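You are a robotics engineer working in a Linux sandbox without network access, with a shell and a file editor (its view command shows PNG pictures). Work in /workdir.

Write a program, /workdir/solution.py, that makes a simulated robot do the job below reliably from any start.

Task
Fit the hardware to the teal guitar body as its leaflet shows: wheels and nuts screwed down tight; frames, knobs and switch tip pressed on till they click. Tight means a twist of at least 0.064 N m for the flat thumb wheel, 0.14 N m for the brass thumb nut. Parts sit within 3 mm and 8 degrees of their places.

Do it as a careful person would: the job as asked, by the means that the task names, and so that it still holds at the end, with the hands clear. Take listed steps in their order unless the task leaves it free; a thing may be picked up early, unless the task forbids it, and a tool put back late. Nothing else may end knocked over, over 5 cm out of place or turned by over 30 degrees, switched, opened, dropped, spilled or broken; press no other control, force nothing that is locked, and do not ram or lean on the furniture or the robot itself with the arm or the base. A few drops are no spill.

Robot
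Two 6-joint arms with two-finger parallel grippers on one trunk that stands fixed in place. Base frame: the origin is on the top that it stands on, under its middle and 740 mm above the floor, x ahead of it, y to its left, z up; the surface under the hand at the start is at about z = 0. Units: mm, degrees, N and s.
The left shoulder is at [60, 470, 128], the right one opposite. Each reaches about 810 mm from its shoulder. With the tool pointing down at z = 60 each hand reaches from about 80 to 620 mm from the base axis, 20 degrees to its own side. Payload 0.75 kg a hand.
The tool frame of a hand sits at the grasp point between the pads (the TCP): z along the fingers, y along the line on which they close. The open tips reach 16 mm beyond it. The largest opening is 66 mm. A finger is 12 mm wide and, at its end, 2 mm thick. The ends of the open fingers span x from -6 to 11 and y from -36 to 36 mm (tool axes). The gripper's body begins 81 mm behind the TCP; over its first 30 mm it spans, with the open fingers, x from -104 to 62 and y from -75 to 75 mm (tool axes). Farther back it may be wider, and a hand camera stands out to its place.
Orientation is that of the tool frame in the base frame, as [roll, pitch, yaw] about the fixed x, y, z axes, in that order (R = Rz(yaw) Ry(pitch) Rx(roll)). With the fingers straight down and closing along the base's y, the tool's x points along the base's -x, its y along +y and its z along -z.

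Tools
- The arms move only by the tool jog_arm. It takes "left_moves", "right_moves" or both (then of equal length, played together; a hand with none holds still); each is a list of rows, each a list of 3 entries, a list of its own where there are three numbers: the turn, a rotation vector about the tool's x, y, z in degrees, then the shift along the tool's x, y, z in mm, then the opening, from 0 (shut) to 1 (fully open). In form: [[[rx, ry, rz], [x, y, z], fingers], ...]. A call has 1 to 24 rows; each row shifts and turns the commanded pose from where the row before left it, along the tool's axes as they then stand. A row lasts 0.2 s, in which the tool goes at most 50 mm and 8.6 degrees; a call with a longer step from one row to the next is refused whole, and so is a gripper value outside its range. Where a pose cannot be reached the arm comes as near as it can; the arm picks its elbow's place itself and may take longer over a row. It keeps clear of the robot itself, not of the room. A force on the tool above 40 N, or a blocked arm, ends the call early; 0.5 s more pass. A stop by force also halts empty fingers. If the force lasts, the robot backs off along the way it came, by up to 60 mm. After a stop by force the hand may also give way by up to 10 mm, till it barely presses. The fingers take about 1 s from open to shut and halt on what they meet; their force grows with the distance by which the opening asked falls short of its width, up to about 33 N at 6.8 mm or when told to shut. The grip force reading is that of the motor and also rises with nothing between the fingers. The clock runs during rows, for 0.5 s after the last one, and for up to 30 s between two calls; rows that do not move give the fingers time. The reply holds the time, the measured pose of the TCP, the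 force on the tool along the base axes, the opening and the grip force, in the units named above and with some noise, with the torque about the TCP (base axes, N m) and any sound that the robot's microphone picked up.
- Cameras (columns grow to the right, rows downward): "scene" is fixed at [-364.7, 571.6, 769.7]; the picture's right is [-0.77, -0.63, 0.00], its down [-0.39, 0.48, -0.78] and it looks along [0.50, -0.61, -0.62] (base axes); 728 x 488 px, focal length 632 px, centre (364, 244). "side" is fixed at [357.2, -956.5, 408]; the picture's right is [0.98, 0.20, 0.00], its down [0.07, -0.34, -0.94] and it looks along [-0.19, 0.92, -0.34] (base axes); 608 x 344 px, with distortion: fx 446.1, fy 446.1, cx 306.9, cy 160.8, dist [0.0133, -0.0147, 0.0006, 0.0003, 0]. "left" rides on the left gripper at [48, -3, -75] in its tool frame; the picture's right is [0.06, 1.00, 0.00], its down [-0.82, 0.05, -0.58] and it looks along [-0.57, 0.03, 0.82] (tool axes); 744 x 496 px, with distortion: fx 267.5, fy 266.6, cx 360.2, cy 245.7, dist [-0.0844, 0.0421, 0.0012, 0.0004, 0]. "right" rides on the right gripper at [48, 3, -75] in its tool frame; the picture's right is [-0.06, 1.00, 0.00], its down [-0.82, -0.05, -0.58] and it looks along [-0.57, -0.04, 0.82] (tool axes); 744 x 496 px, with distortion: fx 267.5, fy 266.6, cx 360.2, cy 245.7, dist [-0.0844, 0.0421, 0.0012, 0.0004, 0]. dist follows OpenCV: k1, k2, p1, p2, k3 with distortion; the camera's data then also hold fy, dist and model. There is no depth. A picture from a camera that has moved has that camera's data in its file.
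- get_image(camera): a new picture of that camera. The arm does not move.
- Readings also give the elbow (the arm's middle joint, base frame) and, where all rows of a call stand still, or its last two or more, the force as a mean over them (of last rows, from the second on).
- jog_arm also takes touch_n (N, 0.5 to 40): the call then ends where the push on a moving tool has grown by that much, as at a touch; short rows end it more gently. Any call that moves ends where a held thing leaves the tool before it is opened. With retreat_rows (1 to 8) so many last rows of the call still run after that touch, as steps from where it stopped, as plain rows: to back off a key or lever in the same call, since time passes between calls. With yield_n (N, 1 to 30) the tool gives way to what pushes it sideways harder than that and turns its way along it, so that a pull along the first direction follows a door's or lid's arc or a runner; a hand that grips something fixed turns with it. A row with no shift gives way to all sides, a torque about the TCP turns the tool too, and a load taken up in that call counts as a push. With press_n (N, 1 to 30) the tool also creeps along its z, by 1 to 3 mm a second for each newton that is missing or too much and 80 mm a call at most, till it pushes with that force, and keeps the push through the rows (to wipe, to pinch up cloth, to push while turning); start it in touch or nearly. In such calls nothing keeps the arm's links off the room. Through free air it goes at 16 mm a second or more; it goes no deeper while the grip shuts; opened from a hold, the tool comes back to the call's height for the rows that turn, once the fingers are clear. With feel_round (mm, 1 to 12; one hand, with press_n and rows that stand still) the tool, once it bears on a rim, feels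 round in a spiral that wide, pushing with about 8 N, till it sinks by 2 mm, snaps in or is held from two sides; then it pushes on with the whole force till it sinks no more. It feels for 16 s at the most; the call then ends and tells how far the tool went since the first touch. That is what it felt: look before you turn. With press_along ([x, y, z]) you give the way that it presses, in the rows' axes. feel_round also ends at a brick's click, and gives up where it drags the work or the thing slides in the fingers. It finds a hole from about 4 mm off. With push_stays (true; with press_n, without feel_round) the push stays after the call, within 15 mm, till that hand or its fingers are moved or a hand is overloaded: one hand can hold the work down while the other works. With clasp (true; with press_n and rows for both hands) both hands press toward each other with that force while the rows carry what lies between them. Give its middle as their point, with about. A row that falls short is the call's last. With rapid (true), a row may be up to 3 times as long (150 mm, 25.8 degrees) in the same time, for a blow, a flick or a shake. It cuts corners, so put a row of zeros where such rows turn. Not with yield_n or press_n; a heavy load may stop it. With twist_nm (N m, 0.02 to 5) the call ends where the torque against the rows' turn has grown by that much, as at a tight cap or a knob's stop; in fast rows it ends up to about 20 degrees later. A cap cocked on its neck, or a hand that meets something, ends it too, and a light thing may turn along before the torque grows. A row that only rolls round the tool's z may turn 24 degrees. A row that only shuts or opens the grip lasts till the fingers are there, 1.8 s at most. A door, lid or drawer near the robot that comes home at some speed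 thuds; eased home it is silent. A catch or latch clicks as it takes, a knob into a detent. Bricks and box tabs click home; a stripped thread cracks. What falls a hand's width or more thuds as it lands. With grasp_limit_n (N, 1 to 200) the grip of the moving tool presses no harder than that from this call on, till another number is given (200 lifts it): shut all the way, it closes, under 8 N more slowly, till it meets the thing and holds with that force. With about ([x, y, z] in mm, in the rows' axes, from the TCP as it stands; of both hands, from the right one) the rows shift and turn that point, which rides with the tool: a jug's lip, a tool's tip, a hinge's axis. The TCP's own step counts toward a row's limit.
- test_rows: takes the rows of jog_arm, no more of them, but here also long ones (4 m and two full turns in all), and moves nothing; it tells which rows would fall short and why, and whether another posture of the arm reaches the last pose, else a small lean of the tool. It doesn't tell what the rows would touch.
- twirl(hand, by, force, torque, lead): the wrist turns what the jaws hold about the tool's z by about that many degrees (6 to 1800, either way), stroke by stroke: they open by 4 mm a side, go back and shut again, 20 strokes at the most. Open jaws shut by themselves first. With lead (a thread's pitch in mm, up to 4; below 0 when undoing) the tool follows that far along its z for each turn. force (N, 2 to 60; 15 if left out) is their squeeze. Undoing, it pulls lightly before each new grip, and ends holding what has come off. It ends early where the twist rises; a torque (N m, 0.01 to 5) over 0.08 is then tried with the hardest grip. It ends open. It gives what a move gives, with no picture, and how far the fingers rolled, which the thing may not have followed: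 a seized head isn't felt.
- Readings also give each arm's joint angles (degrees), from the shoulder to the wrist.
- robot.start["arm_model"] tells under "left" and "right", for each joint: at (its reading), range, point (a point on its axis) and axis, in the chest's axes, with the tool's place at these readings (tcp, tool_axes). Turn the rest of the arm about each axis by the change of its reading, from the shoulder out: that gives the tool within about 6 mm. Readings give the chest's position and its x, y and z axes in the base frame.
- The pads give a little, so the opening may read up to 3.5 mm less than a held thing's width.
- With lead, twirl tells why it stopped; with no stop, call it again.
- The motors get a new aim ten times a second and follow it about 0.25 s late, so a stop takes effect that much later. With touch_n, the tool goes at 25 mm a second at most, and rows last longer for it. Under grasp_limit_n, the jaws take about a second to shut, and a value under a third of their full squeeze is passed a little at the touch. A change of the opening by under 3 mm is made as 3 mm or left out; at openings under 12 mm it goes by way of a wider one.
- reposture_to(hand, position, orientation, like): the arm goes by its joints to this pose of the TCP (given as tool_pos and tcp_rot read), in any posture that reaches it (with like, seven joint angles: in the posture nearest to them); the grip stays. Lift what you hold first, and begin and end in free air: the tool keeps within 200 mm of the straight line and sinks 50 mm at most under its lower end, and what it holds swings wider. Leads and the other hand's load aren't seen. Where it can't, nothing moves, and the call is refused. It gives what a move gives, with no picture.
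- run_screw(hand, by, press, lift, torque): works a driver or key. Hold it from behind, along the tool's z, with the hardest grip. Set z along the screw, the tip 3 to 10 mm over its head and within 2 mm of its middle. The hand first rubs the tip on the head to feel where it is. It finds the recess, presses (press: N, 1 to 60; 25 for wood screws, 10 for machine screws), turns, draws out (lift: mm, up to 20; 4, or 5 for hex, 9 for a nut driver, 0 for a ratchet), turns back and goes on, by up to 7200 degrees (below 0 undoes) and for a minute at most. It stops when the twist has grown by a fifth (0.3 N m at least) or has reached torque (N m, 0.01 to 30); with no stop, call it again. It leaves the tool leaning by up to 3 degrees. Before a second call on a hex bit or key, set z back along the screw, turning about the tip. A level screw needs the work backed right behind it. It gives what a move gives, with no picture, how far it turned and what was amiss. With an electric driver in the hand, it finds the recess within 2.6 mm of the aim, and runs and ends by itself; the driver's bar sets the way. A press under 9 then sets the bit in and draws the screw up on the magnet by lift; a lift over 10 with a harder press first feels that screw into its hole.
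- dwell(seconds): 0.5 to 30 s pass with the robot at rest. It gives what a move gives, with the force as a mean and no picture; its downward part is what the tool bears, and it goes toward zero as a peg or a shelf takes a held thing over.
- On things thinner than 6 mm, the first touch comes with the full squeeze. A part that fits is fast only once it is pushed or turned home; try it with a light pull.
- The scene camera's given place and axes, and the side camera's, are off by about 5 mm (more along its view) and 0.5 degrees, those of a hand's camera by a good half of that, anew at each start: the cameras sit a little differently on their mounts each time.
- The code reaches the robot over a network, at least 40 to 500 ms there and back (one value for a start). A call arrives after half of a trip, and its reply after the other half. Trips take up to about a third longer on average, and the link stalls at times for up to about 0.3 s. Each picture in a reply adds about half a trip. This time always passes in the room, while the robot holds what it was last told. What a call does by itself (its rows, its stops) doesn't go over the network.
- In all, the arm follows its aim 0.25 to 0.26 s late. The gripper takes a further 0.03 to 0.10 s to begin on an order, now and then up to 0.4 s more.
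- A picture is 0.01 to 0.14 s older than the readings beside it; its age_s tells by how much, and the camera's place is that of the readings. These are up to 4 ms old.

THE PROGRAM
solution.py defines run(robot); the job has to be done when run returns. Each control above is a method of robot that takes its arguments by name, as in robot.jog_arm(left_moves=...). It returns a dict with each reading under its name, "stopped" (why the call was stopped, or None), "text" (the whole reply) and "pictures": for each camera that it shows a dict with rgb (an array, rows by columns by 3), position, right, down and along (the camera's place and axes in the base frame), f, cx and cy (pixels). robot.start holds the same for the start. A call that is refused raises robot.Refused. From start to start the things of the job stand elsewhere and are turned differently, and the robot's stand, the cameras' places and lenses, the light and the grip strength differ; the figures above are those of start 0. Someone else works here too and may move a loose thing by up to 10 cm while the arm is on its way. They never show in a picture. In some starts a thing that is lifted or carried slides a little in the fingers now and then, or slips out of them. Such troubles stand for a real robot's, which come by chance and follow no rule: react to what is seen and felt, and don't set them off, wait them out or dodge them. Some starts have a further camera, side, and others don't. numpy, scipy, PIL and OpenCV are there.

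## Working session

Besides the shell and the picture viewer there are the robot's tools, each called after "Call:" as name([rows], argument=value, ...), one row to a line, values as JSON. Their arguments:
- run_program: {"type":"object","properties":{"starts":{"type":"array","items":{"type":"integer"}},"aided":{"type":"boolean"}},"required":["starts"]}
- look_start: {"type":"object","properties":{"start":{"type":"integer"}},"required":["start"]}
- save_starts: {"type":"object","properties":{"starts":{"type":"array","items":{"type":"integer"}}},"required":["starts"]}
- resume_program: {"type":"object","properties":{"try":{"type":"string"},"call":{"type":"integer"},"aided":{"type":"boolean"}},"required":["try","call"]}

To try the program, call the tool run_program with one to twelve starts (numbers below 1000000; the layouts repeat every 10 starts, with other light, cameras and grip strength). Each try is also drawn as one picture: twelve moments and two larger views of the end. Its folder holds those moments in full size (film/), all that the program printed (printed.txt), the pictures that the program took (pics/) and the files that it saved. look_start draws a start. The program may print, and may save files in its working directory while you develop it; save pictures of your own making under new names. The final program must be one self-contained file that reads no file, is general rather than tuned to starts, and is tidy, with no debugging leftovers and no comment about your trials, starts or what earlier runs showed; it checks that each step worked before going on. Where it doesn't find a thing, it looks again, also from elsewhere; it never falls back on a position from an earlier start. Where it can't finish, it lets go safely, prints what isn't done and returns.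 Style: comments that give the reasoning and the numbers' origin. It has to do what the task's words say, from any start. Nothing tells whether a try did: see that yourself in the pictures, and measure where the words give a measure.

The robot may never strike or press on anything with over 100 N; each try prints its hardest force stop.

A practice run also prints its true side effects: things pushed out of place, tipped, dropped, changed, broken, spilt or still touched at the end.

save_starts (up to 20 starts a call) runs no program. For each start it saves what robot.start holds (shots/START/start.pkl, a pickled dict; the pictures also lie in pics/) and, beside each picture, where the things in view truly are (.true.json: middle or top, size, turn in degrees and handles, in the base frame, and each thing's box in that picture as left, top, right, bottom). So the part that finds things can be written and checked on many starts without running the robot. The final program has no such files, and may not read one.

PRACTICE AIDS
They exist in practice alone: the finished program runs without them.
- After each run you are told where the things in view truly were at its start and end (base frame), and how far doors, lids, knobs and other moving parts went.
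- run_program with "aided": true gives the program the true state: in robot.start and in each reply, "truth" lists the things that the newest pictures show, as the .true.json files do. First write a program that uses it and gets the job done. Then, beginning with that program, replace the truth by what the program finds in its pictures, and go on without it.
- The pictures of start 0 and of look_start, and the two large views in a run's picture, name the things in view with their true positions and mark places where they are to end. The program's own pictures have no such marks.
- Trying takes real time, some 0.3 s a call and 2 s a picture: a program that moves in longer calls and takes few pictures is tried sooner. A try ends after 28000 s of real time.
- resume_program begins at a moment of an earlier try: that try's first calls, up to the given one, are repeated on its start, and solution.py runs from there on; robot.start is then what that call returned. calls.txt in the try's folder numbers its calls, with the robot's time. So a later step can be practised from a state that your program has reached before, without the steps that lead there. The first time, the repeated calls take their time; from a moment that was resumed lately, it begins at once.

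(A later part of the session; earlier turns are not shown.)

```bash
cd /workdir; cat tmp/show.py; cat tmp/ins.sh; tmp/ins.sh 029 "12" | cut -c1-260
```

```text
import sys,glob,cv2,numpy as np
run=glob.glob(f'/workdir/runs/{sys.argv[1]}*')[0]
rs=[[int(x) for x in (a.split('-')*2)[:2]] for a in sys.argv[2:]] or [(0,9999)]
fs=[f for f in sorted(glob.glob(run+'/c_*.*')) if any(lo<=int(f.split('c_')[-1][:4])<=hi for lo,hi in rs)][:30]
ims=[cv2.imread(f) for f in fs];cols=3 if len(ims)<=6 else 4 if len(ims)<=12 else 5
h=max(i.shape[0] for i in ims);w=max(i.shape[1] for i in ims);M=np.zeros(((len(ims)+cols-1)//cols*h,cols*w,3),np.uint8)
for k,i in enumerate(ims): M[k//cols*h:k//cols*h+i.shape[0],k%cols*w:k%cols*w+i.shape[1]]=i
cv2.imwrite('/workdir/tmp/a.png',M)
#!/bin/bash
# ins.sh RUN STEPREGEX : insertion details
cd /workdir
for d in runs/$1*; do echo "--- $d"; awk -v re="===== ($2) " '/=====/{p=($0 ~ re)} p' $d/notes.txt | grep -E "=====|hover|lower|felt|push|went|TROUBLE|reset|pull" | cut -c1-150; done
--- runs/029_start107
[850] ===== 12 switch tip  
[872]     lower 7.0 [ 0.18 -1.08 -0.56] [-3.3 -2.   6.4]
[874]     lower 7.0 [ 0.18 -0.98 -0.46] [-0.94  0.14  7.39]
[898]     lower 7.0 [-0.55  0.3  -0.3 ] [2.  0.6 2.4]
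[900]     lower 7.0 [-0.78  0.23 -1.46] [ 0.92  1.97 15.42]
[922]     lower 7.0 [0.12 0.7  5.08] [ 1.  -0.1  1.3]
[924]     lower 7.0 [0.54 0.58 1.58] [-0.8 -2.3  8.1]
[926]     lower 7.0 [ 0.61 -0.14  1.62] [-0.64  4.8   7.99]
[950] hover [ 0.85 -0.42  3.28]
[951]     lower 7.0 [ 1.08 -0.57 -1.56] [-2.5  3.4  4.2]
[952]     lower 7.0 [ 1.16 -0.7  -6.09] [ 1.6 -2.   6.4]
[954]     lower 7.0 [  0.24  -0.1  -10.12] [ 3.61 -1.29  6.48]
[956]     lower 7.0 [  0.04  -0.09 -11.91] [ 4.95 -3.01 12.78]
[958]     lower 7.0 [ -0.03  -0.07 -11.97] [ 3.94 -2.43 13.15]
[958] lowered [  1.41  -0.97 -11.97] of 10.3 
--- runs/029_start110
[849] ===== 12 switch tip  
[869]     lower 7.0 [ 0.01  0.9  -0.59] [ 1.1 -0.3  1.7]
[871]     lower 7.0 [-0.06  1.05 -2.05] [ 2.14 -0.08  9.88]
[873]     lower 7.0 [ 0.03  0.02 -2.07] [ 1.63 -0.07 10.05]
[897]     lower 7.0 [-0.14  0.23 -0.12] [1.6 0.1 4.5]
[899]     lower 7.0 [-0.16  0.25 -0.33] [ 3.09 -0.19 13.82]
[921]     lower 7.0 [-1.09 -0.21 -0.33] [1.  1.  7.5]
[923]     lower 7.0 [-1.11 -0.14 -0.45] [-1.65  1.37 10.56]
[948] hover [-0.73  0.12  2.38]
[950]     lower 7.0 [ 0.57 -0.73  0.04] [-1.05  4.5   9.14]
[952]     lower 7.0 [ 1.14 -0.85 -0.05] [0.68 2.06 9.99]
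[953]   <  press_n=5 feel_round=3 press_along=[-0.25 -0.01  0.97] the left went: [-4.9, 4.0, 0.1]
[954] reset [-0.01  0.    0.  ] [-1.4  1.4  8.6]
[954] felt [-4.29  2.85 -0.09] [-1.4  1.4  8.6]
[954] lowered [-4.29  2.85 -0.09] of 10.3 
[954] TROUBLE it did not go onto its place
[956] ===== 12 switch tip held 
[963] hover [-0.71 -0.4   3.7 ]
[965]     lower 7.0 [ 0.94 -1.34 -0.12] [ 0.5 -2.3  6.3]
[967]     lower 7.0 [ 0.33 -1.09 -0.06] [ 3.35 -1.41  8.48]
[968]   <  press_n=5 feel_round=3 press_along=[-0.23 -0.03  0.97] the left went: [1.6, -2.3, 0.0]
[969] reset [ 0.22 -0.21 -0.  ] [-1.7  0.9  6.5]
[969] felt [ 1.88 -3.63 -0.17] [-1.7  0.9  6.5]
[971]     lower 7.0 [ 0.15 -0.09 -0.52] [ 2.96 -1.5  18.49]
[971] lowered [ 2.03 -3.72 -0.52] of 10.3 
[971] TROUBLE it did not go onto its place
[973] ===== 12 switch tip held 
[982] hover [-0.4  -0.04  4.46]
[984]     lower 7.0 [ 0.11 -0.31  1.14] [ 4.45 -2.7  11.85]
[986]     lower 7.0 [-1.01 -0.9   1.15] [-0.23  3.06  9.65]
[987]   <  press_n=5 feel_round=3 press_along=[-0.23 -0.02  0.97] the left went: [-5.0, 3.8, -4.7] | row 10: sank [cmd=meas]
[987] felt [-6.64  3.17 -3.77] [-2.18  2.26  7.68]
[987] lowered [-6.64  3.17 -3.77] of 10.3 
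[987] TROUBLE it did not go onto its place
[989] ===== 12 switch tip held 
[996]     lower 3.2 [ 0.3  -0.06  2.17] [0.4 0.  3.1]
[999]     lower 3.2 [ 0.27 -0.14  0.6 ] [-0.21  0.73  9.64]
[1002]     lower 3.2 [ 0.27 -0.14  0.6 ] [-1.3   0.34  6.93]
[1005] TROUBLE the grip does not suit the place
[1007] ===== 12 switch tip  
[1028] hover [-0.48 -0.42  5.78]
[1029]     lower 7.0 [-0.54 -0.39 -0.08] [ 1.3 -0.5  4.4]
[1032]     lower 7.0 [-0.79  0.64 -2.55] [ 1.7  -1.32  8.14]
[1033]     lower 7.0 [ 0.38 -0.15 -6.69] [ 4.7 -4.6 10.8]
[1036]     lower 7.0 [ -0.     0.08 -10.79] [ 4.75 -4.45  9.96]
[1038]     lower 7.0 [  0.03   0.04 -10.8 ] [-0.68  1.07  6.73]
[1038] lowered [ -0.39   0.61 -10.8 ] of 10.3 
--- runs/029_start111
[979] ===== 12 switch tip  
[1001]     lower 7.0 [ 0.13  0.45 -1.01] [1.2 0.2 2.7]
[1003]     lower 7.0 [ 0.09  0.56 -2.23] [ 2.63 -0.39 11.27]
[1005]     lower 7.0 [ 0.09  0.04 -2.04] [-1.97 -1.11  7.57]
[1028]     lower 5.3 [0.07 1.22 0.56] [1.7 0.4 2.5]
[1030]     lower 5.3 [ 0.02  1.22 -0.42] [ 1.67  1.42 13.94]
[1052]     lower 7.0 [ 0.42 -1.3   2.04] [-0.8 -4.6  2.3]
[1054]     lower 7.0 [0.53 0.55 2.14] [-1.12  3.34 10.54]
[1079] hover [ 1.23 -0.47  2.34]
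[1081]     lower 7.0 [ 0.46  0.96 -0.53] [-2.28 -0.42  9.14]
[1083]     lower 7.0 [ 0.7   3.62 -0.37] [-1.85 -0.37  8.86]
[1084]   <  press_n=5 feel_round=3 press_along=[-0.25 -0.    0.97] the left went: [-8.7, 3.1, -5.7] | row 10: sank [cmd=meas]
[1084] felt [-8.28  6.99 -6.31] [-0.51  0.96  7.36]
[1084] lowered [-8.28  6.99 -6.31] of 10.3 
[1084] TROUBLE it did not go onto its place
[1086] ===== 12 switch tip held 
[1094] hover [ 0.13 -0.24  4.56]
[1095]     lower 7.0 [ 0.55 -0.33  0.06] [ 0.6 -3.4  8.4]
[1097]     lower 7.0 [ 1.03 -0.4   0.25] [-0.03  3.6  10.19]
[1098]   <  press_n=5 feel_round=3 press_along=[-0.25 -0.02  0.97] the left went: [-1.9, 0.0, -5.7] | row 10: sank [cmd=meas]
[1098] felt [-1.12 -0.44 -5.63] [0.2  1.69 7.03]
[1101]     lower 7.0 [ -0.11   0.21 -11.26] [ 8.34 -6.34 12.28]
[1103]     lower 7.0 [ -0.14  -0.02 -11.15] [ 6.46 -5.01 11.93]
[1103] lowered [ -1.37  -0.26 -11.15] of 10.3 
--- runs/029_start112
[835] ===== 12 switch tip  
[1031]     lower 7.0 [ 1.02 -0.06 -1.51] [2.9 1.1 6.3]
[1033]     lower 7.0 [ 1.9  -0.03 -1.98] [2.83 0.58 9.17]
[1056]     lower 5.4 [0.08 0.44 0.79] [ 1.1 -0.3  2.4]
[1058]     lower 5.4 [ 0.2  -0.38 -1.22] [1.21 3.25 9.43]
[1060]     lower 5.4 [ 0.41 -0.43 -1.33] [ 1.38  3.04 11.55]
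[1082]     lower 7.0 [0.17 0.31 2.5 ] [ 1.6 -1.1  7.6]
[1084]     lower 7.0 [ 0.64 -0.18  2.34] [-1.97 -0.51  8.71]
[1111] hover [ 1.25 -0.59  5.69]
[1112]     lower 7.0 [ 0.36  0.2  -0.02] [1.1 0.2 3.4]
[1114]     lower 7.0 [ 0.13  1.07 -4.06] [-0.82 -2.02  6.43]
[1116]     lower 7.0 [ 0.15 -0.23 -8.97] [-1.   -2.54  6.21]
[1118]     lower 7.0 [  0.07  -0.03 -10.86] [-1.43 -1.11  9.98]
[1120]     lower 7.0 [  0.01   0.09 -10.85] [-1.12 -1.12 10.07]
[1120] lowered [  0.36   0.9  -10.85] of 10.3 
--- runs/029_start113
[811] ===== 12 switch tip  
[881]     lower 5.3 [-0.91  0.02  0.3 ] [0.7 0.4 3. ]
[883]     lower 5.3 [-1.14  0.28 -0.94] [-0.84  3.42 11.38]
[885]     lower 5.3 [-1.14  0.19 -1.01] [-1.24  3.44 12.67]
[909]     lower 7.0 [ 0.4  -0.28  1.88] [0.1 1.3 2.1]
[911]     lower 7.0 [-0.01  1.22  0.33] [-1.48  3.08 10.17]
[913]     lower 7.0 [0.85 0.86 0.34] [-2.25  0.83  9.11]
[940] hover [ 3.59 -1.93  6.22]
[941]     lower 7.0 [1.6  0.52 1.32] [ 6.9 -9.   4.1]
[943]     lower 7.0 [1.49 0.86 1.37] [ 3.64 -0.67 11.08]
[944]   <  press_n=5 feel_round=3 press_along=[-0.25 -0.02  0.97] the left went: [-0.6, 0.9, -5.9] | row 10: sank [cmd=meas]
[944] felt [ 0.59  1.61 -4.77] [-0.24  2.82  6.95]
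[945]     lower 7.0 [-0.12  0.24 -9.81] [ 2.2 -3.3  6.9]
[947]     lower 7.0 [  0.03   0.26 -10.08] [ 3.3  -0.92 11.63]
[947] lowered [  0.51   2.11 -10.08] of 10.3 
--- runs/029_start117
[854] ===== 12 switch tip  
[875]     lower 7.0 [ 0.19 -0.34 -0.32] [1.5 0.8 2.3]
[877]     lower 7.0 [ 0.22 -0.3  -3.19] [1.75 0.49 8.86]
[879]     lower 7.0 [-0.19  0.   -3.18] [ 5.13  0.97 10.57]
[903]     lower 7.0 [-0.79 -0.71 -0.43] [-1.2  0.7  4. ]
[905]     lower 7.0 [-0.76 -0.72 -0.62] [-1.12  3.29 12.29]
[927]     lower 7.0 [ 0.64 -0.09  3.46] [-1.7 -6.6  1.8]
[929]     lower 7.0 [0.87 0.22 0.21] [-0.73  4.48  9.99]
[931]     lower 7.0 [1.28 0.89 0.26] [-0.88  4.46 10.35]
[956] hover [-0.29 -0.78  0.34]
[959]     lower 7.0 [-0.06  0.7  -2.93] [ 0.02 -2.35  9.51]
[961]     lower 7.0 [ 0.34 -0.01 -7.09] [-2.85  0.48  3.97]
[964]     lower 7.0 [ -0.22   0.03 -10.73] [ 0.14 -2.81  5.96]
[967]     lower 7.0 [  0.27   0.08 -11.72] [-1.19 -1.5  10.8 ]
[967] lowered [  0.33   0.8  -11.72] of 10.3 
--- runs/029_start123
[797] ===== 12 switch tip  
[848]     lower 5.3 [ 0.58 -0.39  0.6 ] [1.4 0.9 2.3]
[850]     lower 5.3 [ 0.   -0.58 -0.37] [-1.29  3.03 13.1 ]
[872]     lower 7.0 [-0.78  1.07  0.58] [0.4 2.6 5.1]
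[874]     lower 7.0 [-0.13  0.75  0.58] [-1.85  0.11 10.01]
[899] hover [ 0.32 -0.18  5.66]
[900]     lower 7.0 [-0.23 -0.56  1.24] [-2.3  1.   7.4]
[902]     lower 7.0 [ 0.11 -0.48  1.29] [ 4.15 -2.25 11.6 ]
[903]   <  press_n=5 feel_round=3 press_along=[-0.24 -0.03  0.97] the left went: [2.5, 0.4, -5.8] | row 10: sank [cmd=meas]
[903] felt [ 2.19 -0.2  -4.54] [-1.23  1.33  7.14]
[905]     lower 7.0 [-0.21  0.06 -6.17] [ 5.83 -3.9  10.12]
[907]     lower 7.0 [ -0.05   0.12 -10.03] [ 6.02 -4.85 10.89]
[909]     lower 7.0 [  0.05  -0.03 -10.14] [ 3.37 -1.35 11.51]
[909] lowered [  1.98  -0.05 -10.14] of 10.3 
--- runs/029_start127
[854] ===== 12 switch tip  
[875]     lower 7.0 [ 0.45  0.97 -1.23] [1.  0.5 2. ]
[877]     lower 7.0 [ 0.66  0.69 -3.11] [2.34 0.15 9.9 ]
[879]     lower 7.0 [ 0.01  0.01 -3.2 ] [ 1.93  0.63 11.95]
[904]     lower 7.0 [ 0.02  0.35 -0.22] [-0.3 -1.2  1.9]
[906]     lower 7.0 [-0.21  0.48 -2.2 ] [-0.43  2.74 16.03]
[908]     lower 7.0 [ 0.05 -0.09 -2.29] [-3.43  3.4  14.68]
[930]     lower 7.0 [0.16 0.84 1.26] [0.8 1.3 2.8]
[932]     lower 7.0 [-0.2   1.17  0.65] [ 0.95  7.46 11.44]
[958] hover [-0.12  0.18  1.27]
[960]     lower 7.0 [-0.08  0.04 -0.26] [ 4.47 -2.37 10.27]
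[962]     lower 7.0 [-0.09  0.06 -0.24] [ 1.31  1.1  10.28]
[963]   <  press_n=5 feel_round=3 press_along=[-0.15  0.    0.99] the left went: [-2.4, 5.8, -4.8] | row 10: sank [cmd=meas]
[963] felt [-3.22  6.08 -4.98] [-1.03  1.46  7.4 ]
[963] lowered [-3.22  6.08 -4.98] of 10.3 
[963] TROUBLE it did not go onto its place
[965] ===== 12 switch tip held 
[973] hover [ 0.09 -0.86  3.19]
[975]     lower 7.0 [-0.69 -0.11 -0.07] [ 1.4  -0.08 10.36]
[977]     lower 7.0 [-0.39 -0.38 -0.12] [0.48 0.78 8.96]
[978]   <  press_n=5 feel_round=3 press_along=[-0.14  0.    0.99] the left went: [2.4, -0.4, -7.2] | row 10: sank [cmd=meas]
[978] felt [ 1.4  -0.66 -7.29] [-1.86  2.21  7.33]
[980]     lower 7.0 [ -0.37  -0.18 -11.05] [ 2.2  -0.17  6.16]
[983]     lower 7.0 [ -0.03   0.26 -11.29] [ 2.58 -1.17 12.09]
[983] lowered [  1.01  -0.58 -11.29] of 10.3 
```

```bash
cd /workdir; grep -n "missing" runs/029_start112/notes.txt; sed -n '/===== 12/,/===== 13/p' runs/029_start112/notes.txt | cut -c1-210 | head -24; sed -n '/===== 12/,/===== 13/p' runs/029_start113/notes.txt | cut -c1-210 | head -24; cat tmp/ld.py
```

```text
41:[131] missing ['switch tip']
[835] ===== 12 switch tip  
[932]    rack (387.7 -365.6 -0.6|1.3 0.2 91.7) 0.9 4
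[932]    rack (492.3 314.5 0.5|-1.0 0.5 92.7) 0.93 4
[932]    cand switch tip (512.5 382.9 11.6|110.0 0.0 -91.8) 0.7 1.79 2.9 4
[932] seek switch tip [] 
[1012]    rack (387.7 -366.4 -0.1|0.6 0.3 91.7) 0.8 3
[1012]    rack (493.2 315.4 1.4|-0.8 0.4 92.6) 0.91 3
[1012]    cand switch tip (248.3 -281.3 6.2|90.0 -0.0 -107.9) 0.75 0.29 0.6 4
[1012] seek switch tip ['(248.3 -281.3 6.2|90.0 -0.0 -107.9)'] 
[1013] plan switch tip right 19.8 (248.3 -281.3 6.2|90.0 -0.0 -107.9) tool (240.7 -278.8 18.7|-0.0 0.0 -17.9) regrip (510.0 -430.5 6.3|90.0 0.0 180.0)
[1015] spot (-0.34 -1.13 -0.44|-0.12 -4.25 -0.01) z -1.2 1.01 40 
[1018] spot (0.25 -0.22 -0.12|-0.13 -0.23 -0.00) z -1.4 1.04 40 
[1022] at grip [ 0.   -0.98 -0.16]
[1023] shut 11.4 [ 0.   -0.86 -1.05]
[1025] in hand (-0.04 -0.02 0.35|-0.00 0.53 -0.19) 1.0 20 w 11.4
[1027] in hand (-0.04 -0.00 0.27|0.00 0.37 -0.01) 0.8 20 w 11.0
[1031]     lower 7.0 [ 1.02 -0.06 -1.51] [2.9 1.1 6.3]
[1033]     lower 7.0 [ 1.9  -0.03 -1.98] [2.83 0.58 9.17]
[1033] put down (510.0 -430.5 6.3|90.0 0.0 180.0) sunk 2.0
[1037] plan switch tip right 16.7 (511.9 -430.5 6.3|90.0 0.0 180.0) tool (511.9 -412.1 19.0|0.0 -50.0 -90.0) regrip (270.0 -420.0 0.0|0.0 0.0 -120.0)
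[1039] spot (-0.53 -0.66 -2.41|-0.03 -0.20 -0.00) z -0.7 0.92 45 
[1042] spot (0.03 0.39 0.68|-0.02 -0.26 -0.02) z -0.3 0.83 59 
[1047] at grip [-0.46  1.06  0.4 ]
[1048] shut 11.0 [ 0.38  1.22 -0.61]
[811] ===== 12 switch tip  
[813] plan switch tip right 1.1 (323.7 -393.1 6.2|90.0 -0.0 -165.5) tool (324.0 -383.1 18.7|0.0 -0.0 -3.5) shove (283.7 -393.1 6.2|90.0 -0.0 -165.5)
[816] spot (-0.72 -1.21 0.07|0.02 5.50 0.00) z -1.3 0.81 36 
[819] spot (-0.46 -0.64 -0.03|-0.02 -0.03 0.00) z -2.0 1.18 32 
[824] at grip [ 0.28 -0.17  0.74]
[825] shut 20.8 [-0.52 -0.65 -0.19]
[826] shoved [-0.05  0.67 -0.52] [-0.3 -1.7  6.2] 20.8
[844]    rack (382.7 -371.6 -0.4|1.3 -0.3 90.2) 0.93 3
[844]    rack (414.8 -550.4 0.0|-0.2 0.2 92.0) 0.48 2
[844]    rack (464.2 -351.5 -0.0|0.3 0.1 86.2) 0.75 3
[844]    cand switch tip (286.2 -392.3 6.2|90.0 -0.0 -152.6) 0.75 0.05 0.5 4
[844] seek switch tip ['(286.2 -392.3 6.2|90.0 -0.0 -152.6)'] 
[845] plan switch tip right 20.5 (286.2 -392.3 6.2|90.0 -0.0 -152.6) tool (282.5 -385.2 18.7|-0.0 -0.0 -62.6) regrip (515.2 -410.9 6.3|90.0 0.0 -30.0)
[847] spot (0.49 -0.69 0.52|-0.09 -6.84 -0.00) z -0.8 0.72 39 
[862]    rack (381.4 -371.3 -0.1|0.1 -0.2 90.1) 0.89 3
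[862]    rack (459.7 -351.1 0.2|-0.6 0.1 89.7) 0.68 3
[862]    rack (356.4 -251.2 -0.2|0.2 -0.2 157.8) 0.41 1
[862]    cand switch tip (284.1 -393.1 6.2|90.0 0.0 -166.3) 0.8 0.03 0.5 4
[862] seek switch tip ['(284.1 -393.1 6.2|90.0 0.0 -166.3)'] 
[863] plan switch tip right 18.1 (284.1 -393.1 6.2|90.0 0.0 -166.3) tool (279.7 -375.2 19.0|0.0 -50.0 -76.3) regrip (270.0 -420.0 0.0|0.0 0.0 -120.0)
[865] spot (-1.73 -1.07 -2.25|-0.20 6.31 0.00) z -1.2 1.05 43 
[868] spot (-0.49 0.48 0.98|-0.16 0.08 -0.00) z -0.7 0.81 59 
[872] at grip [-0.72 -0.12 -0.32]
[873] shut 11.1 [-0.71 -0.32 -0.61]
import pickle,glob,sys,time,os
os.chdir('/workdir')
for f in sorted(glob.glob('src/[0-9]*.py')): exec(compile(open(f).read(),f,'exec'))
exec(open('dev/harness.py').read())
class FakeRobot:
    def __init__(s,n=0): s.start=pickle.load(open(f'shots/{n}/start.pkl','rb'))
def log(run): return pickle.load(open(glob.glob(f'runs/{run}*/log.pkl')[0],'rb'))
def kept(run): return pickle.load(open(glob.glob(f'runs/{run}*/kept.pkl')[0],'rb'))
def picof(k):
    p=Picture(k['data'],k['camera']);f=k['free'];p.free=(255*(f if f.ndim==2 else np.unpackbits(f).reshape(p.free.shape))).astype(np.uint8);p.tool=k['tool'];p.q=k['q'];return p
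def mont(ims, cols, name='tmp/a.png'):
    h=max(i.shape[0] for i in ims); ww=max(i.shape[1] for i in ims)
    M=np.zeros(((len(ims)+cols-1)//cols*h,cols*ww,3),np.uint8)
    for k,i in enumerate(ims): M[k//cols*h:k//cols*h+i.shape[0],k%cols*ww:k%cols*ww+i.shape[1]]=i
    cv2.imwrite(name,M)
FakeRobot.dwell=lambda s,**k:s.start
FakeRobot.get_image=lambda s,**k:s.start
SCANS=['017_start0']+[f'018_start{n}' for n in (11,2,13,4,15,6,17,8,19)]
def scanset(run):
    """pictures re-located with the final calibration, body, truth"""
    import json
    B,cal=pickle.load(open(glob.glob(f'runs/{run}*/cal.pkl')[0],'rb')); arms={}
    n=int(run.split('start')[1])
    for side,off,m in cal: a=arms[side]=Arm(FakeRobot(n%20),side,[]); a.offsets=off; a.mount=m
    P=[];T={}
    for k in kept(run):
        for t in k['truth'] or []: T[(t['name'],tuple(t['centre']))]=t
        if k['tag']=='scene': continue
        p=picof(k); p.side=k['side']; p.tag=k['tag']; arms[p.side].locate(p); P.append(p)
    return P,B,list(T.values()),arms
```

```bash
cd /workdir; cat src/7_find.py
```

```text
# ---------------------------------------------------------------- finding the parts

class Mosaic:
    """The edges of many pictures, laid into a plan of the bench at any height.

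    Only edges that truly lie at that height fall on the same spot in all the pictures.
    """

    CELL, BLUR = 1.5, 1.6
    SLANT = 1.2   # tangent of the steepest slant at which a picture is still used

    def __init__(self, pictures):
        self.pictures = pictures
        eyes = np.array([picture.camera[:3, 3] for picture in pictures])
        self.corner = (eyes[:, :2] - eyes[:, 2:]).min(0).clip((-100, -560), None)
        far = (eyes[:, :2] + eyes[:, 2:]).max(0).clip(None, (720, 560))
        self.size = tuple(((far - self.corner) / self.CELL).astype(int))
        cells = np.stack(np.meshgrid(*[np.arange(2, n, 4) for n in self.size], indexing="ij"), -1)
        points = np.dstack([self.corner + cells * self.CELL, np.full(cells.shape[:2], 15)])
        views = sum(picture.shows(picture.pixels(points)) & self.steep(points - picture.camera[:3, 3])
                    for picture in pictures)
        self.views = cv2.resize(views.astype(np.float32), self.size[::-1]).clip(1, None)
        edges = []
        for picture, eye in zip(pictures, eyes):
            rays, strength = copy(picture).edge_rays()   # the copy takes its blurred images with it
            steep = self.steep(rays[:, 0])
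            edges.append((np.tile(eye, (steep.sum(), 1, 1)), rays[steep, :, :2] / rays[steep, :, 2:],
                          strength[steep]))
        self.eyes, self.slants, self.strengths = map(np.concatenate, zip(*edges))

    def steep(self, rays):
        return norm(rays[..., :2], axis=-1) < -self.SLANT * rays[..., 2]

    def draw(self, points, steps, weights, size):
        """Two planes with the length of the edges in each cell, by their doubled direction angle."""
        cells = np.round(points / self.CELL).astype(int)
        inside = np.all((cells >= 0) & (cells < size), axis=1)
        values = (weights * (steps @ (1, 1j)) ** 2 / (norm(steps, axis=1) + 1e-9))[inside]
        index = np.ravel_multi_index(cells[inside].T, size)
        return [np.bincount(index, part, np.prod(size)).reshape(size).astype(np.float32)
                for part in (values.real, values.imag)]

    def plan(self, height):
        ends = self.eyes[..., :2] + self.slants * (height - self.eyes[..., 2:]) - self.corner
        planes = self.draw(ends.mean(1), ends[:, 1] - ends[:, 0], self.strengths, self.size)
        planes = [cv2.GaussianBlur(plane / self.views, (0, 0), self.BLUR / self.CELL) for plane in planes]
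        return [plane / (np.hypot(*planes) / 0.4).clip(1) for plane in planes]

    def matches(self, shape, rest, period, allowed, count):
        """The poses at which a shape, lying as in rest but shifted and turned, fits the edges best."""
        points, directions = shape.contour(apply(inv(rest), (0, 0, 1e4)), smallest=8)
        points, directions = apply(rest, points), directions @ rest[:3, :3].T
        height = np.percentile(points[:, 2], 60)
        top = np.abs(points[:, 2] - height) < (3.5 if lean(rest) < 0.1 else 9)
        points, directions = points[top], directions[top]
        across = points[:, :2] / np.abs(points[:, :2]).max(0)
        sides = np.eye(4)[np.c_[across, -across].argmax(1)]
        radius = norm(points[:, :2], axis=1).max()
        half, planes, found = int(radius / self.CELL) + 2, self.plan(height), []
        for yaw in np.arange(0, max(period, 1e-3), min(3.5 / radius, 0.26)):
            at, along = (apply(turn(2, yaw), a)[:, :2] for a in (points, directions))
            pattern = self.draw(at + half * self.CELL, along, 1 / len(at), (2 * half + 1,) * 2)
            score = sum(cv2.filter2D(plane, -1, kernel, borderType=cv2.BORDER_CONSTANT)
                        for plane, kernel in zip(planes, pattern))
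            peaks = np.argwhere((score > 0.1) & (score >= 0.9 * cv2.dilate(score, np.ones((5, 5)))))
            peaks = peaks[allowed(self.corner + peaks * self.CELL)]
            # One long edge can outdo a small part, so the two weakest of its four sides count.
            wanted = (along @ (1, 1j)) ** 2
            uv = (peaks[:, None] + at / self.CELL)[..., ::-1]
            each = lookup(planes[0], uv) * wanted.real + lookup(planes[1], uv) * wanted.imag
            merit = np.sort(each @ sides / sides.sum(0).clip(1), axis=1)[:, :2].mean(1)
            found += [(merit[i], self.corner + peaks[i] * self.CELL, yaw) for i in np.argsort(-merit)[:200]]
        chosen = []
        for merit, at, yaw in sorted(found, key=lambda f: -f[0]):
            # A part on its side looks much the same from either end, so both ends get a chance.
            if all(norm(at - other) > 9 or abs(wrap(yaw - turned)) > 0.45 * period > 1.5
                   for other, turned in chosen):
                chosen.append((at, yaw))
            if len(chosen) == count:
                break
        return [standing(*at, 0, yaw) @ rest for at, yaw in chosen]


def shown(picture, shape, T):
    """The share of a shape's edges that a picture can show."""
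    points = shape.contour(apply(inv(T), picture.camera[:3, 3]))[0]
    seen = apply(inv(picture.camera) @ T, points)
    return np.mean((seen[:, 2] > 15) & picture.shows(picture.project(seen)))


def appraise(pictures, shape, T):
    """Fit a shape in each of the nearest pictures that show it: its pose, mean support and the fits."""
    centre = apply(T, corner_points(shape).mean(0))
    near = sorted(pictures, key=lambda picture: norm(picture.camera[:3, 3] - centre))[:8]
    fits = []
    for picture in [picture for picture in near if shown(picture, shape, T) > 0.75][:4]:
        picture = picture.window(apply(T, corner_points(shape)))
        # Away from the guitar, where the arms were surveyed, a picture's pose is some mm off.
        start = search([picture], shape, [T], grid((5, 1), (5, 1), (0, 1)), keep=1)[0]
        fits.append((picture, fit([picture], shape, start, (2, 2, 0.7, 0.01, 0.01, 0.07), (),
                                  (3, 2, 1.5), pivot=shift(*centre))))
    if not fits:
        return T, 0.0, []
    weights = np.array([f.support for _, f in fits]) + 1e-3
    step = np.average([to_vector(inv(T) @ f.pose) for _, f in fits], 0, weights ** 4)
    return T @ from_vector(step), weights.mean(), fits


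def tint(picture, shape, T):
    """A shape's colour against the wood round it, as logarithms: brightness, and blue over red."""
    rims = corner_points(shape)
    centre = rims.mean(0)
    inside = picture.pixels(apply(T, centre + 0.75 * (rims - centre)))
    around = picture.pixels(apply(T, centre) + along_circle(norm(rims - centre, axis=1).max() + 12, 0)[0])
    rgb, wood = (lookup(picture.fine, uv[picture.shows(uv) | ~picture.shows(uv).any()]) + 3
                 for uv in (inside, around))
    rgb = np.log(rgb / np.median(wood, 0))
    return np.percentile(rgb.mean(1), 35), np.median(rgb[:, 2] - rgb[:, 0])


def colour_gap(kind, fits):
    """How unlike the kind a fitted thing looks."""
    if kind.shape is PICKUP:
        # Glare can make a black cover bright, but never over half as bright as its steel poles.
        poles = np.array([points.mean(0) for points, _ in PICKUP.marks])
        cover, steel = ([np.median(lookup(picture.fine, picture.pixels(apply(f.pose, points)))) + 3
                         for picture, f in fits] for points in (poles * (0, 1, 1), poles))
        return float((np.mean(np.divide(cover, steel)) > 0.7) != (kind is SILVER_PICKUP))
    tints = np.array([tint(picture, kind.shape, f.pose) for picture, f in fits])
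    if kind is SWITCH_TIP:
        # Cream lies between the wood (0 to 0.06) and steel (over 0.4).  Upright, it shows its shady side.
        bright, blue = kind.colour if lean(fits[0][1].pose) > 45 * DEG else (0.1, 0.18)
        return 3 * abs(np.median(tints[:, 1]) - blue) + (tints[:, 0].max() < bright - 0.25)
    # Glare bleaches brass, so the yellowest view counts.
    return (0.3 * abs(tints[:, 0].mean().clip(BLACK[0], SILVER[0]) - kind.colour[0])
            + abs(tints[:, 1].min().clip(-0.3, 0.4) - np.clip(kind.colour[1], -0.3, 0.4)))


def teal_share(kind, fits):
    """How much of a fitted thing is the guitar's lacquer, seen between things that stand on it."""
    rims = corner_points(kind.shape)
    inner = rims + 0.25 * (rims.mean(0) - rims)
    rgb = np.vstack([lookup(picture.fine, picture.pixels(apply(f.pose, inner))) for picture, f in fits])
    return np.mean(tealness(*rgb.T) > 0.8)


def rests(kind, odd, fallen):
    """The ways in which a part may lie: its pose, the turn after which it looks the same, its floor.

    The odd ones are turned over, half on a rack's edge and, for one that has fallen, on the guitar.
    """
    usual, period = np.eye(4), 0 if kind.spins == ROUND else 2 * np.pi / kind.spins
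    if kind is SWITCH_TIP:
        usual, period = lying(kind), 2 * np.pi
    if not odd:
        return [(shift(z=z) @ usual, period, min(z, BOARD)) for z in {0, BOARD, BOARD + kind.perch}]
    # A small part that does not roll may also come to lie on the frames and the pickguard, or on
    # the pickups and the tailpiece.
    tops = BODY_HEIGHT + np.array((0, 10, 16) if period == 0 else (0,))
    ways = [(shift(z=z) @ usual, period, z) for z in tops]
    if kind.spins == ROUND and kind.height > 5:
        other, period = (np.eye(4), 0) if kind is SWITCH_TIP else (lying(kind), 2 * np.pi)
        ways += [(shift(z=z) @ other, period, z) for z in (0, BOARD, BODY_HEIGHT)]
        for angle in (-20, 20) if kind is SWITCH_TIP else (18, 32):
            tipped = turn(0, angle * DEG) @ usual
            ways.append((shift(z=-underside(kind, tipped)) @ tipped, 2 * np.pi, BOARD))
    return [way for way in ways if fallen or way[2] < BODY_HEIGHT]


def spot(picture, kind, T, reach, floors):
    """Fit a part that lies within reach of the pose T, in a picture from close by.

    floors are the heights of what it may lie on; with more than one it may also be tilted.
    """
    centre, upright = shift(*middle(kind, T)), lean(T) < 8 * DEG
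    if kind.spins < ROUND:
        fans = [np.arange(-0.6 * reach, 0.6 * reach + 1, 2)]
    elif upright:
        fans = [[0]]
    else:
        fan = np.arange(-90, 90, 10) if reach > 5 else np.zeros(1)
        fans = [fan, fan + 180]
    lifts = np.subtract(floors, underside(kind, T)) if reach > 5 else [0]
    spin = 1e-4 if kind.spins == ROUND and upright else 0.1

    def refit(P, tilt):
        for _ in range(2):
            found = fit([picture], kind.shape, P, (4, 4, 1.2, tilt, tilt, spin),
                        pivot=shift(*middle(kind, P)))
            if upright and tilt < 0.1:
                break
            P = found.pose
        return found

    def merit(found):
        # A part on its side looks much the same from either end, and one picture hardly tells how
        # high it lies.  So it takes clear proof to turn it round, or to put it on another floor.
        turned = found.pose[:3, 2] @ T[:3, 2] < np.cos(35 * DEG)
        moved = len(floors) > 1 and abs(middle(kind, found.pose)[2] - centre[2, 3]) > 4.5
        return found.support - 0.1 * turned - 0.2 * moved

    starts = []
    for fan, z in product(fans, lifts):
        poses = [shift(z=z) @ centre @ turn(2, yaw * DEG) @ inv(centre) @ T for yaw in fan]
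        starts += search([picture], kind.shape, poses, grid((reach, 0.8), (reach, 0.8), (0, 1)), keep=5)
    best = max((refit(start, 0.01) for start in starts), key=merit)
    if len(floors) > 1 and best.support < 0.75:
        tilted = max((refit(start, 0.2) for start in starts), key=merit)
        return tilted if merit(tilted) > merit(best) + 0.15 else best
    return best


def squared(kind, grip):
    """A part's pose in the tool's axes once the jaws have squared it up and centred it."""
    centre, axis = apply(grip, (0, 0, kind.grip)), grip[:3, 2]
    across = grip[:3, 0] * np.sign(grip[1, 0]) if kind.spins < ROUND else (0, 1, 0) - axis[1] * axis
    righting = Rotation.align_vectors([(0, 1, 0)], [across])[0].as_matrix()
    return pose(righting, centre * (1, 0, 1)) @ shift(*-centre) @ grip


def spot_in_hand(pictures, kind, grip):
    """Fit a held part, in the tool's axes.  It can only slide down, or turn about the closing line."""
    down = -pictures[-1].tool[2, :3]
    pads = shift(*PAD) @ turn(1, np.arctan2(down[0], down[2]))
    pictures = [copy(picture) for picture in pictures]
    for picture in pictures:
        picture.camera = picture.arm.mount
    spread = np.array([0.7, 0.3, 1.6, 0.015, 0.03, 0.1 if kind is PICKGUARD else 0.015])
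    spread /= np.sqrt(len(pictures))   # they all show it from one side, and so err alike
    best = fit(pictures, kind.shape, grip, spread, pivot=pads)
    if best.support < 0.9:
        poses = [pads @ turn(1, a * DEG) @ inv(pads) @ grip for a in range(-24, 25, 4)]
        far = max((fit(pictures, kind.shape, T, spread * (2, 1, 1, 1, 3, 1), pivot=pads)
                   for T in search(pictures, kind.shape, poses, grid((9, 0.7), (0, 1), (9, 0.7)))),
                  key=lambda f: f.support)
        if far.support > best.support + max(0.08, 0.4 * (1 - best.support)):
            best = far
    if kind.shape is PICKUP:
        # Glare shifts the rounded edges of a cover by up to 2 mm; the poles in its top are sharp.
        return best._replace(pose=fit(pictures, POLES, best.pose, spread, (), (3, 2, 1.5), pads).pose)
    return best


def spot_seated(picture, step, place, others):
    """Fit a part at its place: home, or caught higher up, level or tipped."""
    kind, heights = step.kind, np.arange(0, step.entry - step.seat + 2, 3)
    home = fit([picture], kind.shape, place, (1, 1, 2, 0.04, 0.04, 0.03), others)
    if home.support > 0.9 * kind.clarity:
        return home
    angles = (-16, -8, 8, 16) if kind.height < kind.width else ()   # a tall part would have toppled
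    tips = [np.eye(4)] + [turn(axis, angle * DEG) for axis in (0, 1) for angle in angles]
    poses = [shift(z=z) @ place @ tip for z in heights for tip in tips]
    caught = max((fit([picture], kind.shape, T, (2, 2, 2, 0.1, 0.1, 0.05), others)
                  for T in search([picture], kind.shape, poses, grid((4, 1), (4, 1), (0, 1)), keep=5)),
                 key=lambda f: f.support)
    return caught if caught.support > home.support + 0.15 else home


def spot_body(picture, body, fitted, others, reach=0):
    """Fit the body near a pose.  fitted are the parts on it, in its axes; others may hide some of it."""
    # From close by little of the outline shows, and that alone would let the fit slide along it.
    whole, starts = Assembly(BODY, fitted), [body]
    if reach:
        starts += search([picture], whole, [body @ turn(2, a * DEG) for a in range(-4, 5)],
                         grid((reach, 1), (reach, 1), (0, 1)), blur=1.5, keep=2)
    return max((fit([picture], whole, T, (3, 3, 2, 0.01, 0.01, 0.02), others, (5, 3, 2, 1.5))
                for T in starts), key=lambda f: f.support)


def spot_body_roughly(picture, start, others=()):
    return fit([picture], BODY, start, [10] * 3 + [0.07] * 3, others, (16, 12, 8, 5, 3, 2, 1.5))


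def disc(radius, at):
    return along_circle(radius, 0, at)[0][:, :2]


class Part:
    def __init__(self, kind, pose):
        self.kind, self.pose = kind, pose


class Bench:
    """What is known to be where."""

    def __init__(self, arms, body):
        self.body, self.loose, self.done, self.racks = body, [], [], {}
        self.doubted = []     # the parts that seemed to be somewhere from afar, but not from close by
        self.missed = []      # the tool poses at which the fingers failed to take a part
        self.fallen = set()   # the kinds of which one has gone missing higher up than the guitar's top
        # Till the leaflet has been found, all the bench behind the guitar is left alone.
        self.card, self.card_margin = standing(*apply(body, (175, 60, 0))[:2], 0), 90
        angles = (np.arange(8) + 0.5) * np.pi / 4
        octagon = 110 * np.c_[np.cos(angles), np.sin(angles)]
        # The robot's trunk and the arms' feet, and the other jobs that lie left and right of this one.
        self.fixtures = [(75, disc(48, (0, 0))), (500, disc(30, (-15, 0))),
                         (40, rectangle(1000, 400, (300, 675))), (300, rectangle(300, 400, (660, 700))),
                         (100, rectangle(1000, 300, (300, -750)))]
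        for arm in arms:
            self.fixtures += [(14, octagon + arm.shoulder[:2]), (300, disc(66, arm.shoulder[:2]))]

    def seat(self, step, body=None):
        return (self.body if body is None else body) @ standing(*step.at, step.seat, step.yaw)

    def fitted(self, body=None, without=None):
        return [(step.kind.shape, self.seat(step, body)) for step in self.done if step is not without]

    def spare(self, kind):
        return [part for part in self.loose if part.kind is kind]

    def doubts(self, kind, T):
        return sum(part.kind is kind and norm(middle(kind, T) - middle(kind, part.pose)) < 10
                   for part in self.doubted)

    def mistrust(self, tools):
        """A cost for each of an array of tool poses, so that a grip that has failed is not tried again."""
        return 5.0 * sum(alike(tools, T) for T in self.missed)

    def slab(self):
        return BODY_HEIGHT, apply(self.body, body_outline(6)[0])[:, :2]

    def terrain(self, without=None, racks=True):
        things = [(BODY, self.body)] + self.fitted()
        things += [(part.kind.shape, part.pose) for part in self.loose if part is not without]
        things += [(rack if racks else Shape(rack.solids[:1]), T) for rack, T in self.racks.items()]
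        found = [column for thing in things for column in columns(*thing)]
        found.append(self.slab())
        # The leaflet leans back as a staircase; the wall stands 400 mm behind the body's origin.
        for depth in range(0, 160, 10):
            strip = rectangle(200 - depth, CARD_WIDTH + 2 * self.card_margin, (100 + depth / 2, 0))
            outline = apply(self.card, np.c_[strip, np.zeros(4)])[:, :2]
            found.append(((depth + 15) * np.tan(CARD_SLOPE), outline))
        found.append((500, rectangle(400, 1800, (self.body[0, 3] + 600, 0))))
        return Terrain(self.fixtures + found)

    def find_card(self, pictures):
        starts = [self.card @ turn(2, yaw * DEG) @ turn(1, -CARD_SLOPE) for yaw in np.arange(-9, 10, 1.5)]
        best = max((fit(pictures, CARD, T, (20, 20, 2, 0.003, 0.003, 0.1), (), (8, 5, 3, 2), shift(*T[:3, 3]))
                    for T in search(pictures, CARD, starts, grid((75, 3), (120, 3), (0, 1)), blur=2.5)),
                   key=lambda f: f.support)
        if best.support > 0.35:
            self.card, self.card_margin = standing(*best.pose[:2, 3], 0, heading(best.pose)), 10

    def floors(self, part):
        """The heights at which a part may lie: at a rack it may be beside it, on its board or perched."""
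        floor, terrain = underside(part.kind, part.pose), self.terrain(without=part, racks=False)
        rims = apply(part.pose, corner_points(part.kind.shape))
        heights = [z for z in {0, BOARD, BOARD + part.kind.perch}
                   if terrain.at(terrain.offers(min(z, BOARD)), rims).any() and abs(z - floor) < 9]
        return heights or [floor]

    def missing(self, kind):
        return sum(step.kind is kind and step not in self.done for step in STEPS) - len(self.spare(kind))

    def find_parts(self, pictures):
        """Find the racks in the pictures, and add the missing parts that they show to the loose ones."""
        if not pictures:
            return
        for part in list(self.loose):
            # One that someone has moved, or that a finger has pushed aside, is found anew.
            _, support, fits = appraise(pictures, part.kind.shape, part.pose)
            if len(fits) > 2 and support < 0.55 * part.kind.clarity:
                note('   gone', part.kind.name, fmt(part.pose), round(support / part.kind.clarity, 2))   #D
                self.loose.remove(part)
        mosaic = Mosaic(pictures)
        for rack in (WHEEL_RACK, RING_RACK):
            self.find_rack(rack, mosaic)
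        for odd in (False, True):
            for kind in KINDS:
                if self.missing(kind) > 0:
                    self.find_kind(kind, mosaic, odd)

    def find_rack(self, rack, mosaic):
        terrain = self.terrain(racks=False)
        for T in mosaic.matches(rack, np.eye(4), np.pi, lambda at: terrain.at(terrain.heights, at) < 25, 2):
            T, support, _ = appraise(mosaic.pictures, rack, T)
            note('   rack', fmt(T), round(support, 2), len(_))   #D
            clear = np.median(terrain.at(terrain.near, apply(T, rack.solids[0].top[0]))) < 10
            if clear and support > (0.75 if rack in self.racks else 0.62):
                self.racks[rack] = standing(*T[:2, 3], 0, heading(T))
                return

    def known(self):
        """A height map of the posts and the known parts, grown by 5 mm: no other part can be in them."""
        things = [(BODY, self.body)] + self.fitted() + [(part.kind.shape, part.pose) for part in self.loose]
        parts = Terrain([column for thing in things for column in columns(*thing)])
        return parts.grown(parts.heights, 5)

    def find_kind(self, kind, mosaic, odd):
        terrain, known, found = self.terrain(racks=False), self.known(), []
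        bare = Terrain([self.slab()] + [columns(rack, T)[0] for rack, T in self.racks.items()])
        for rest, period, floor in rests(kind, odd, kind in self.fallen):
            allowed = (bare if floor in (BOARD, BODY_HEIGHT) else terrain).offers(floor)
            grounds = [floor]   # what may be under it
            if floor == BOARD and (len(self.racks) < 2 or underside(kind, rest) < 1):
                grounds.append(0)   # it is on a rack that has not been found, or half on one
            if floor == BOARD and len(self.racks) < 2:
                allowed |= terrain.offers(0)
            allowed &= known < floor + 3.5   # a part may lie on something as flat as the switch ring
            count = 14 if kind is SWITCH_TIP and not odd else 6   # the tip has few edges to stand out by
            for T in mosaic.matches(kind.shape, rest, period, lambda at: terrain.at(allowed, at), count):
                T, support, fits = appraise(mosaic.pictures, kind.shape, T)
                # From afar a true part has three quarters of its clarity or more, other things about 0.6.
                merit = support / kind.clarity - 0.2 * max(self.doubts(kind, T) - 1, 0)
                if merit > 0.68:
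                    gap = colour_gap(kind, fits) if floor < BODY_HEIGHT else 1.5 * teal_share(kind, fits)
                    # At a wrong height the pictures disagree about where it is.
                    scatter = norm(np.std([middle(kind, f.pose) for _, f in fits], 0))
                    # At a rack's edge both heights fit, and the rack's outline has to decide.
                    under = bare.at(bare.heights, apply(T, corner_points(kind.shape)))
                    merit -= 0.15 * (floor <= BOARD and BOARD * (np.mean(under > 0) > 0.3) not in grounds)
                    note('   cand', kind.name, fmt(T), round(merit, 2), round(gap, 2), round(scatter, 1), len(fits))   #D
                    found += [(merit - gap / 2 - scatter / 20, T)] if gap < 0.55 else []
        for _, T in sorted(found, key=lambda f: -f[0]):
            rims = apply(T, corner_points(kind.shape))
            inside = terrain.at(known, np.vstack([rims.mean(0), rims])) > rims[:, 2].min() + 4.5
            if self.missing(kind) > 0 and inside.mean() < 0.5 and not inside[0]:
                self.loose.append(Part(kind, T))
                known = self.known()
```

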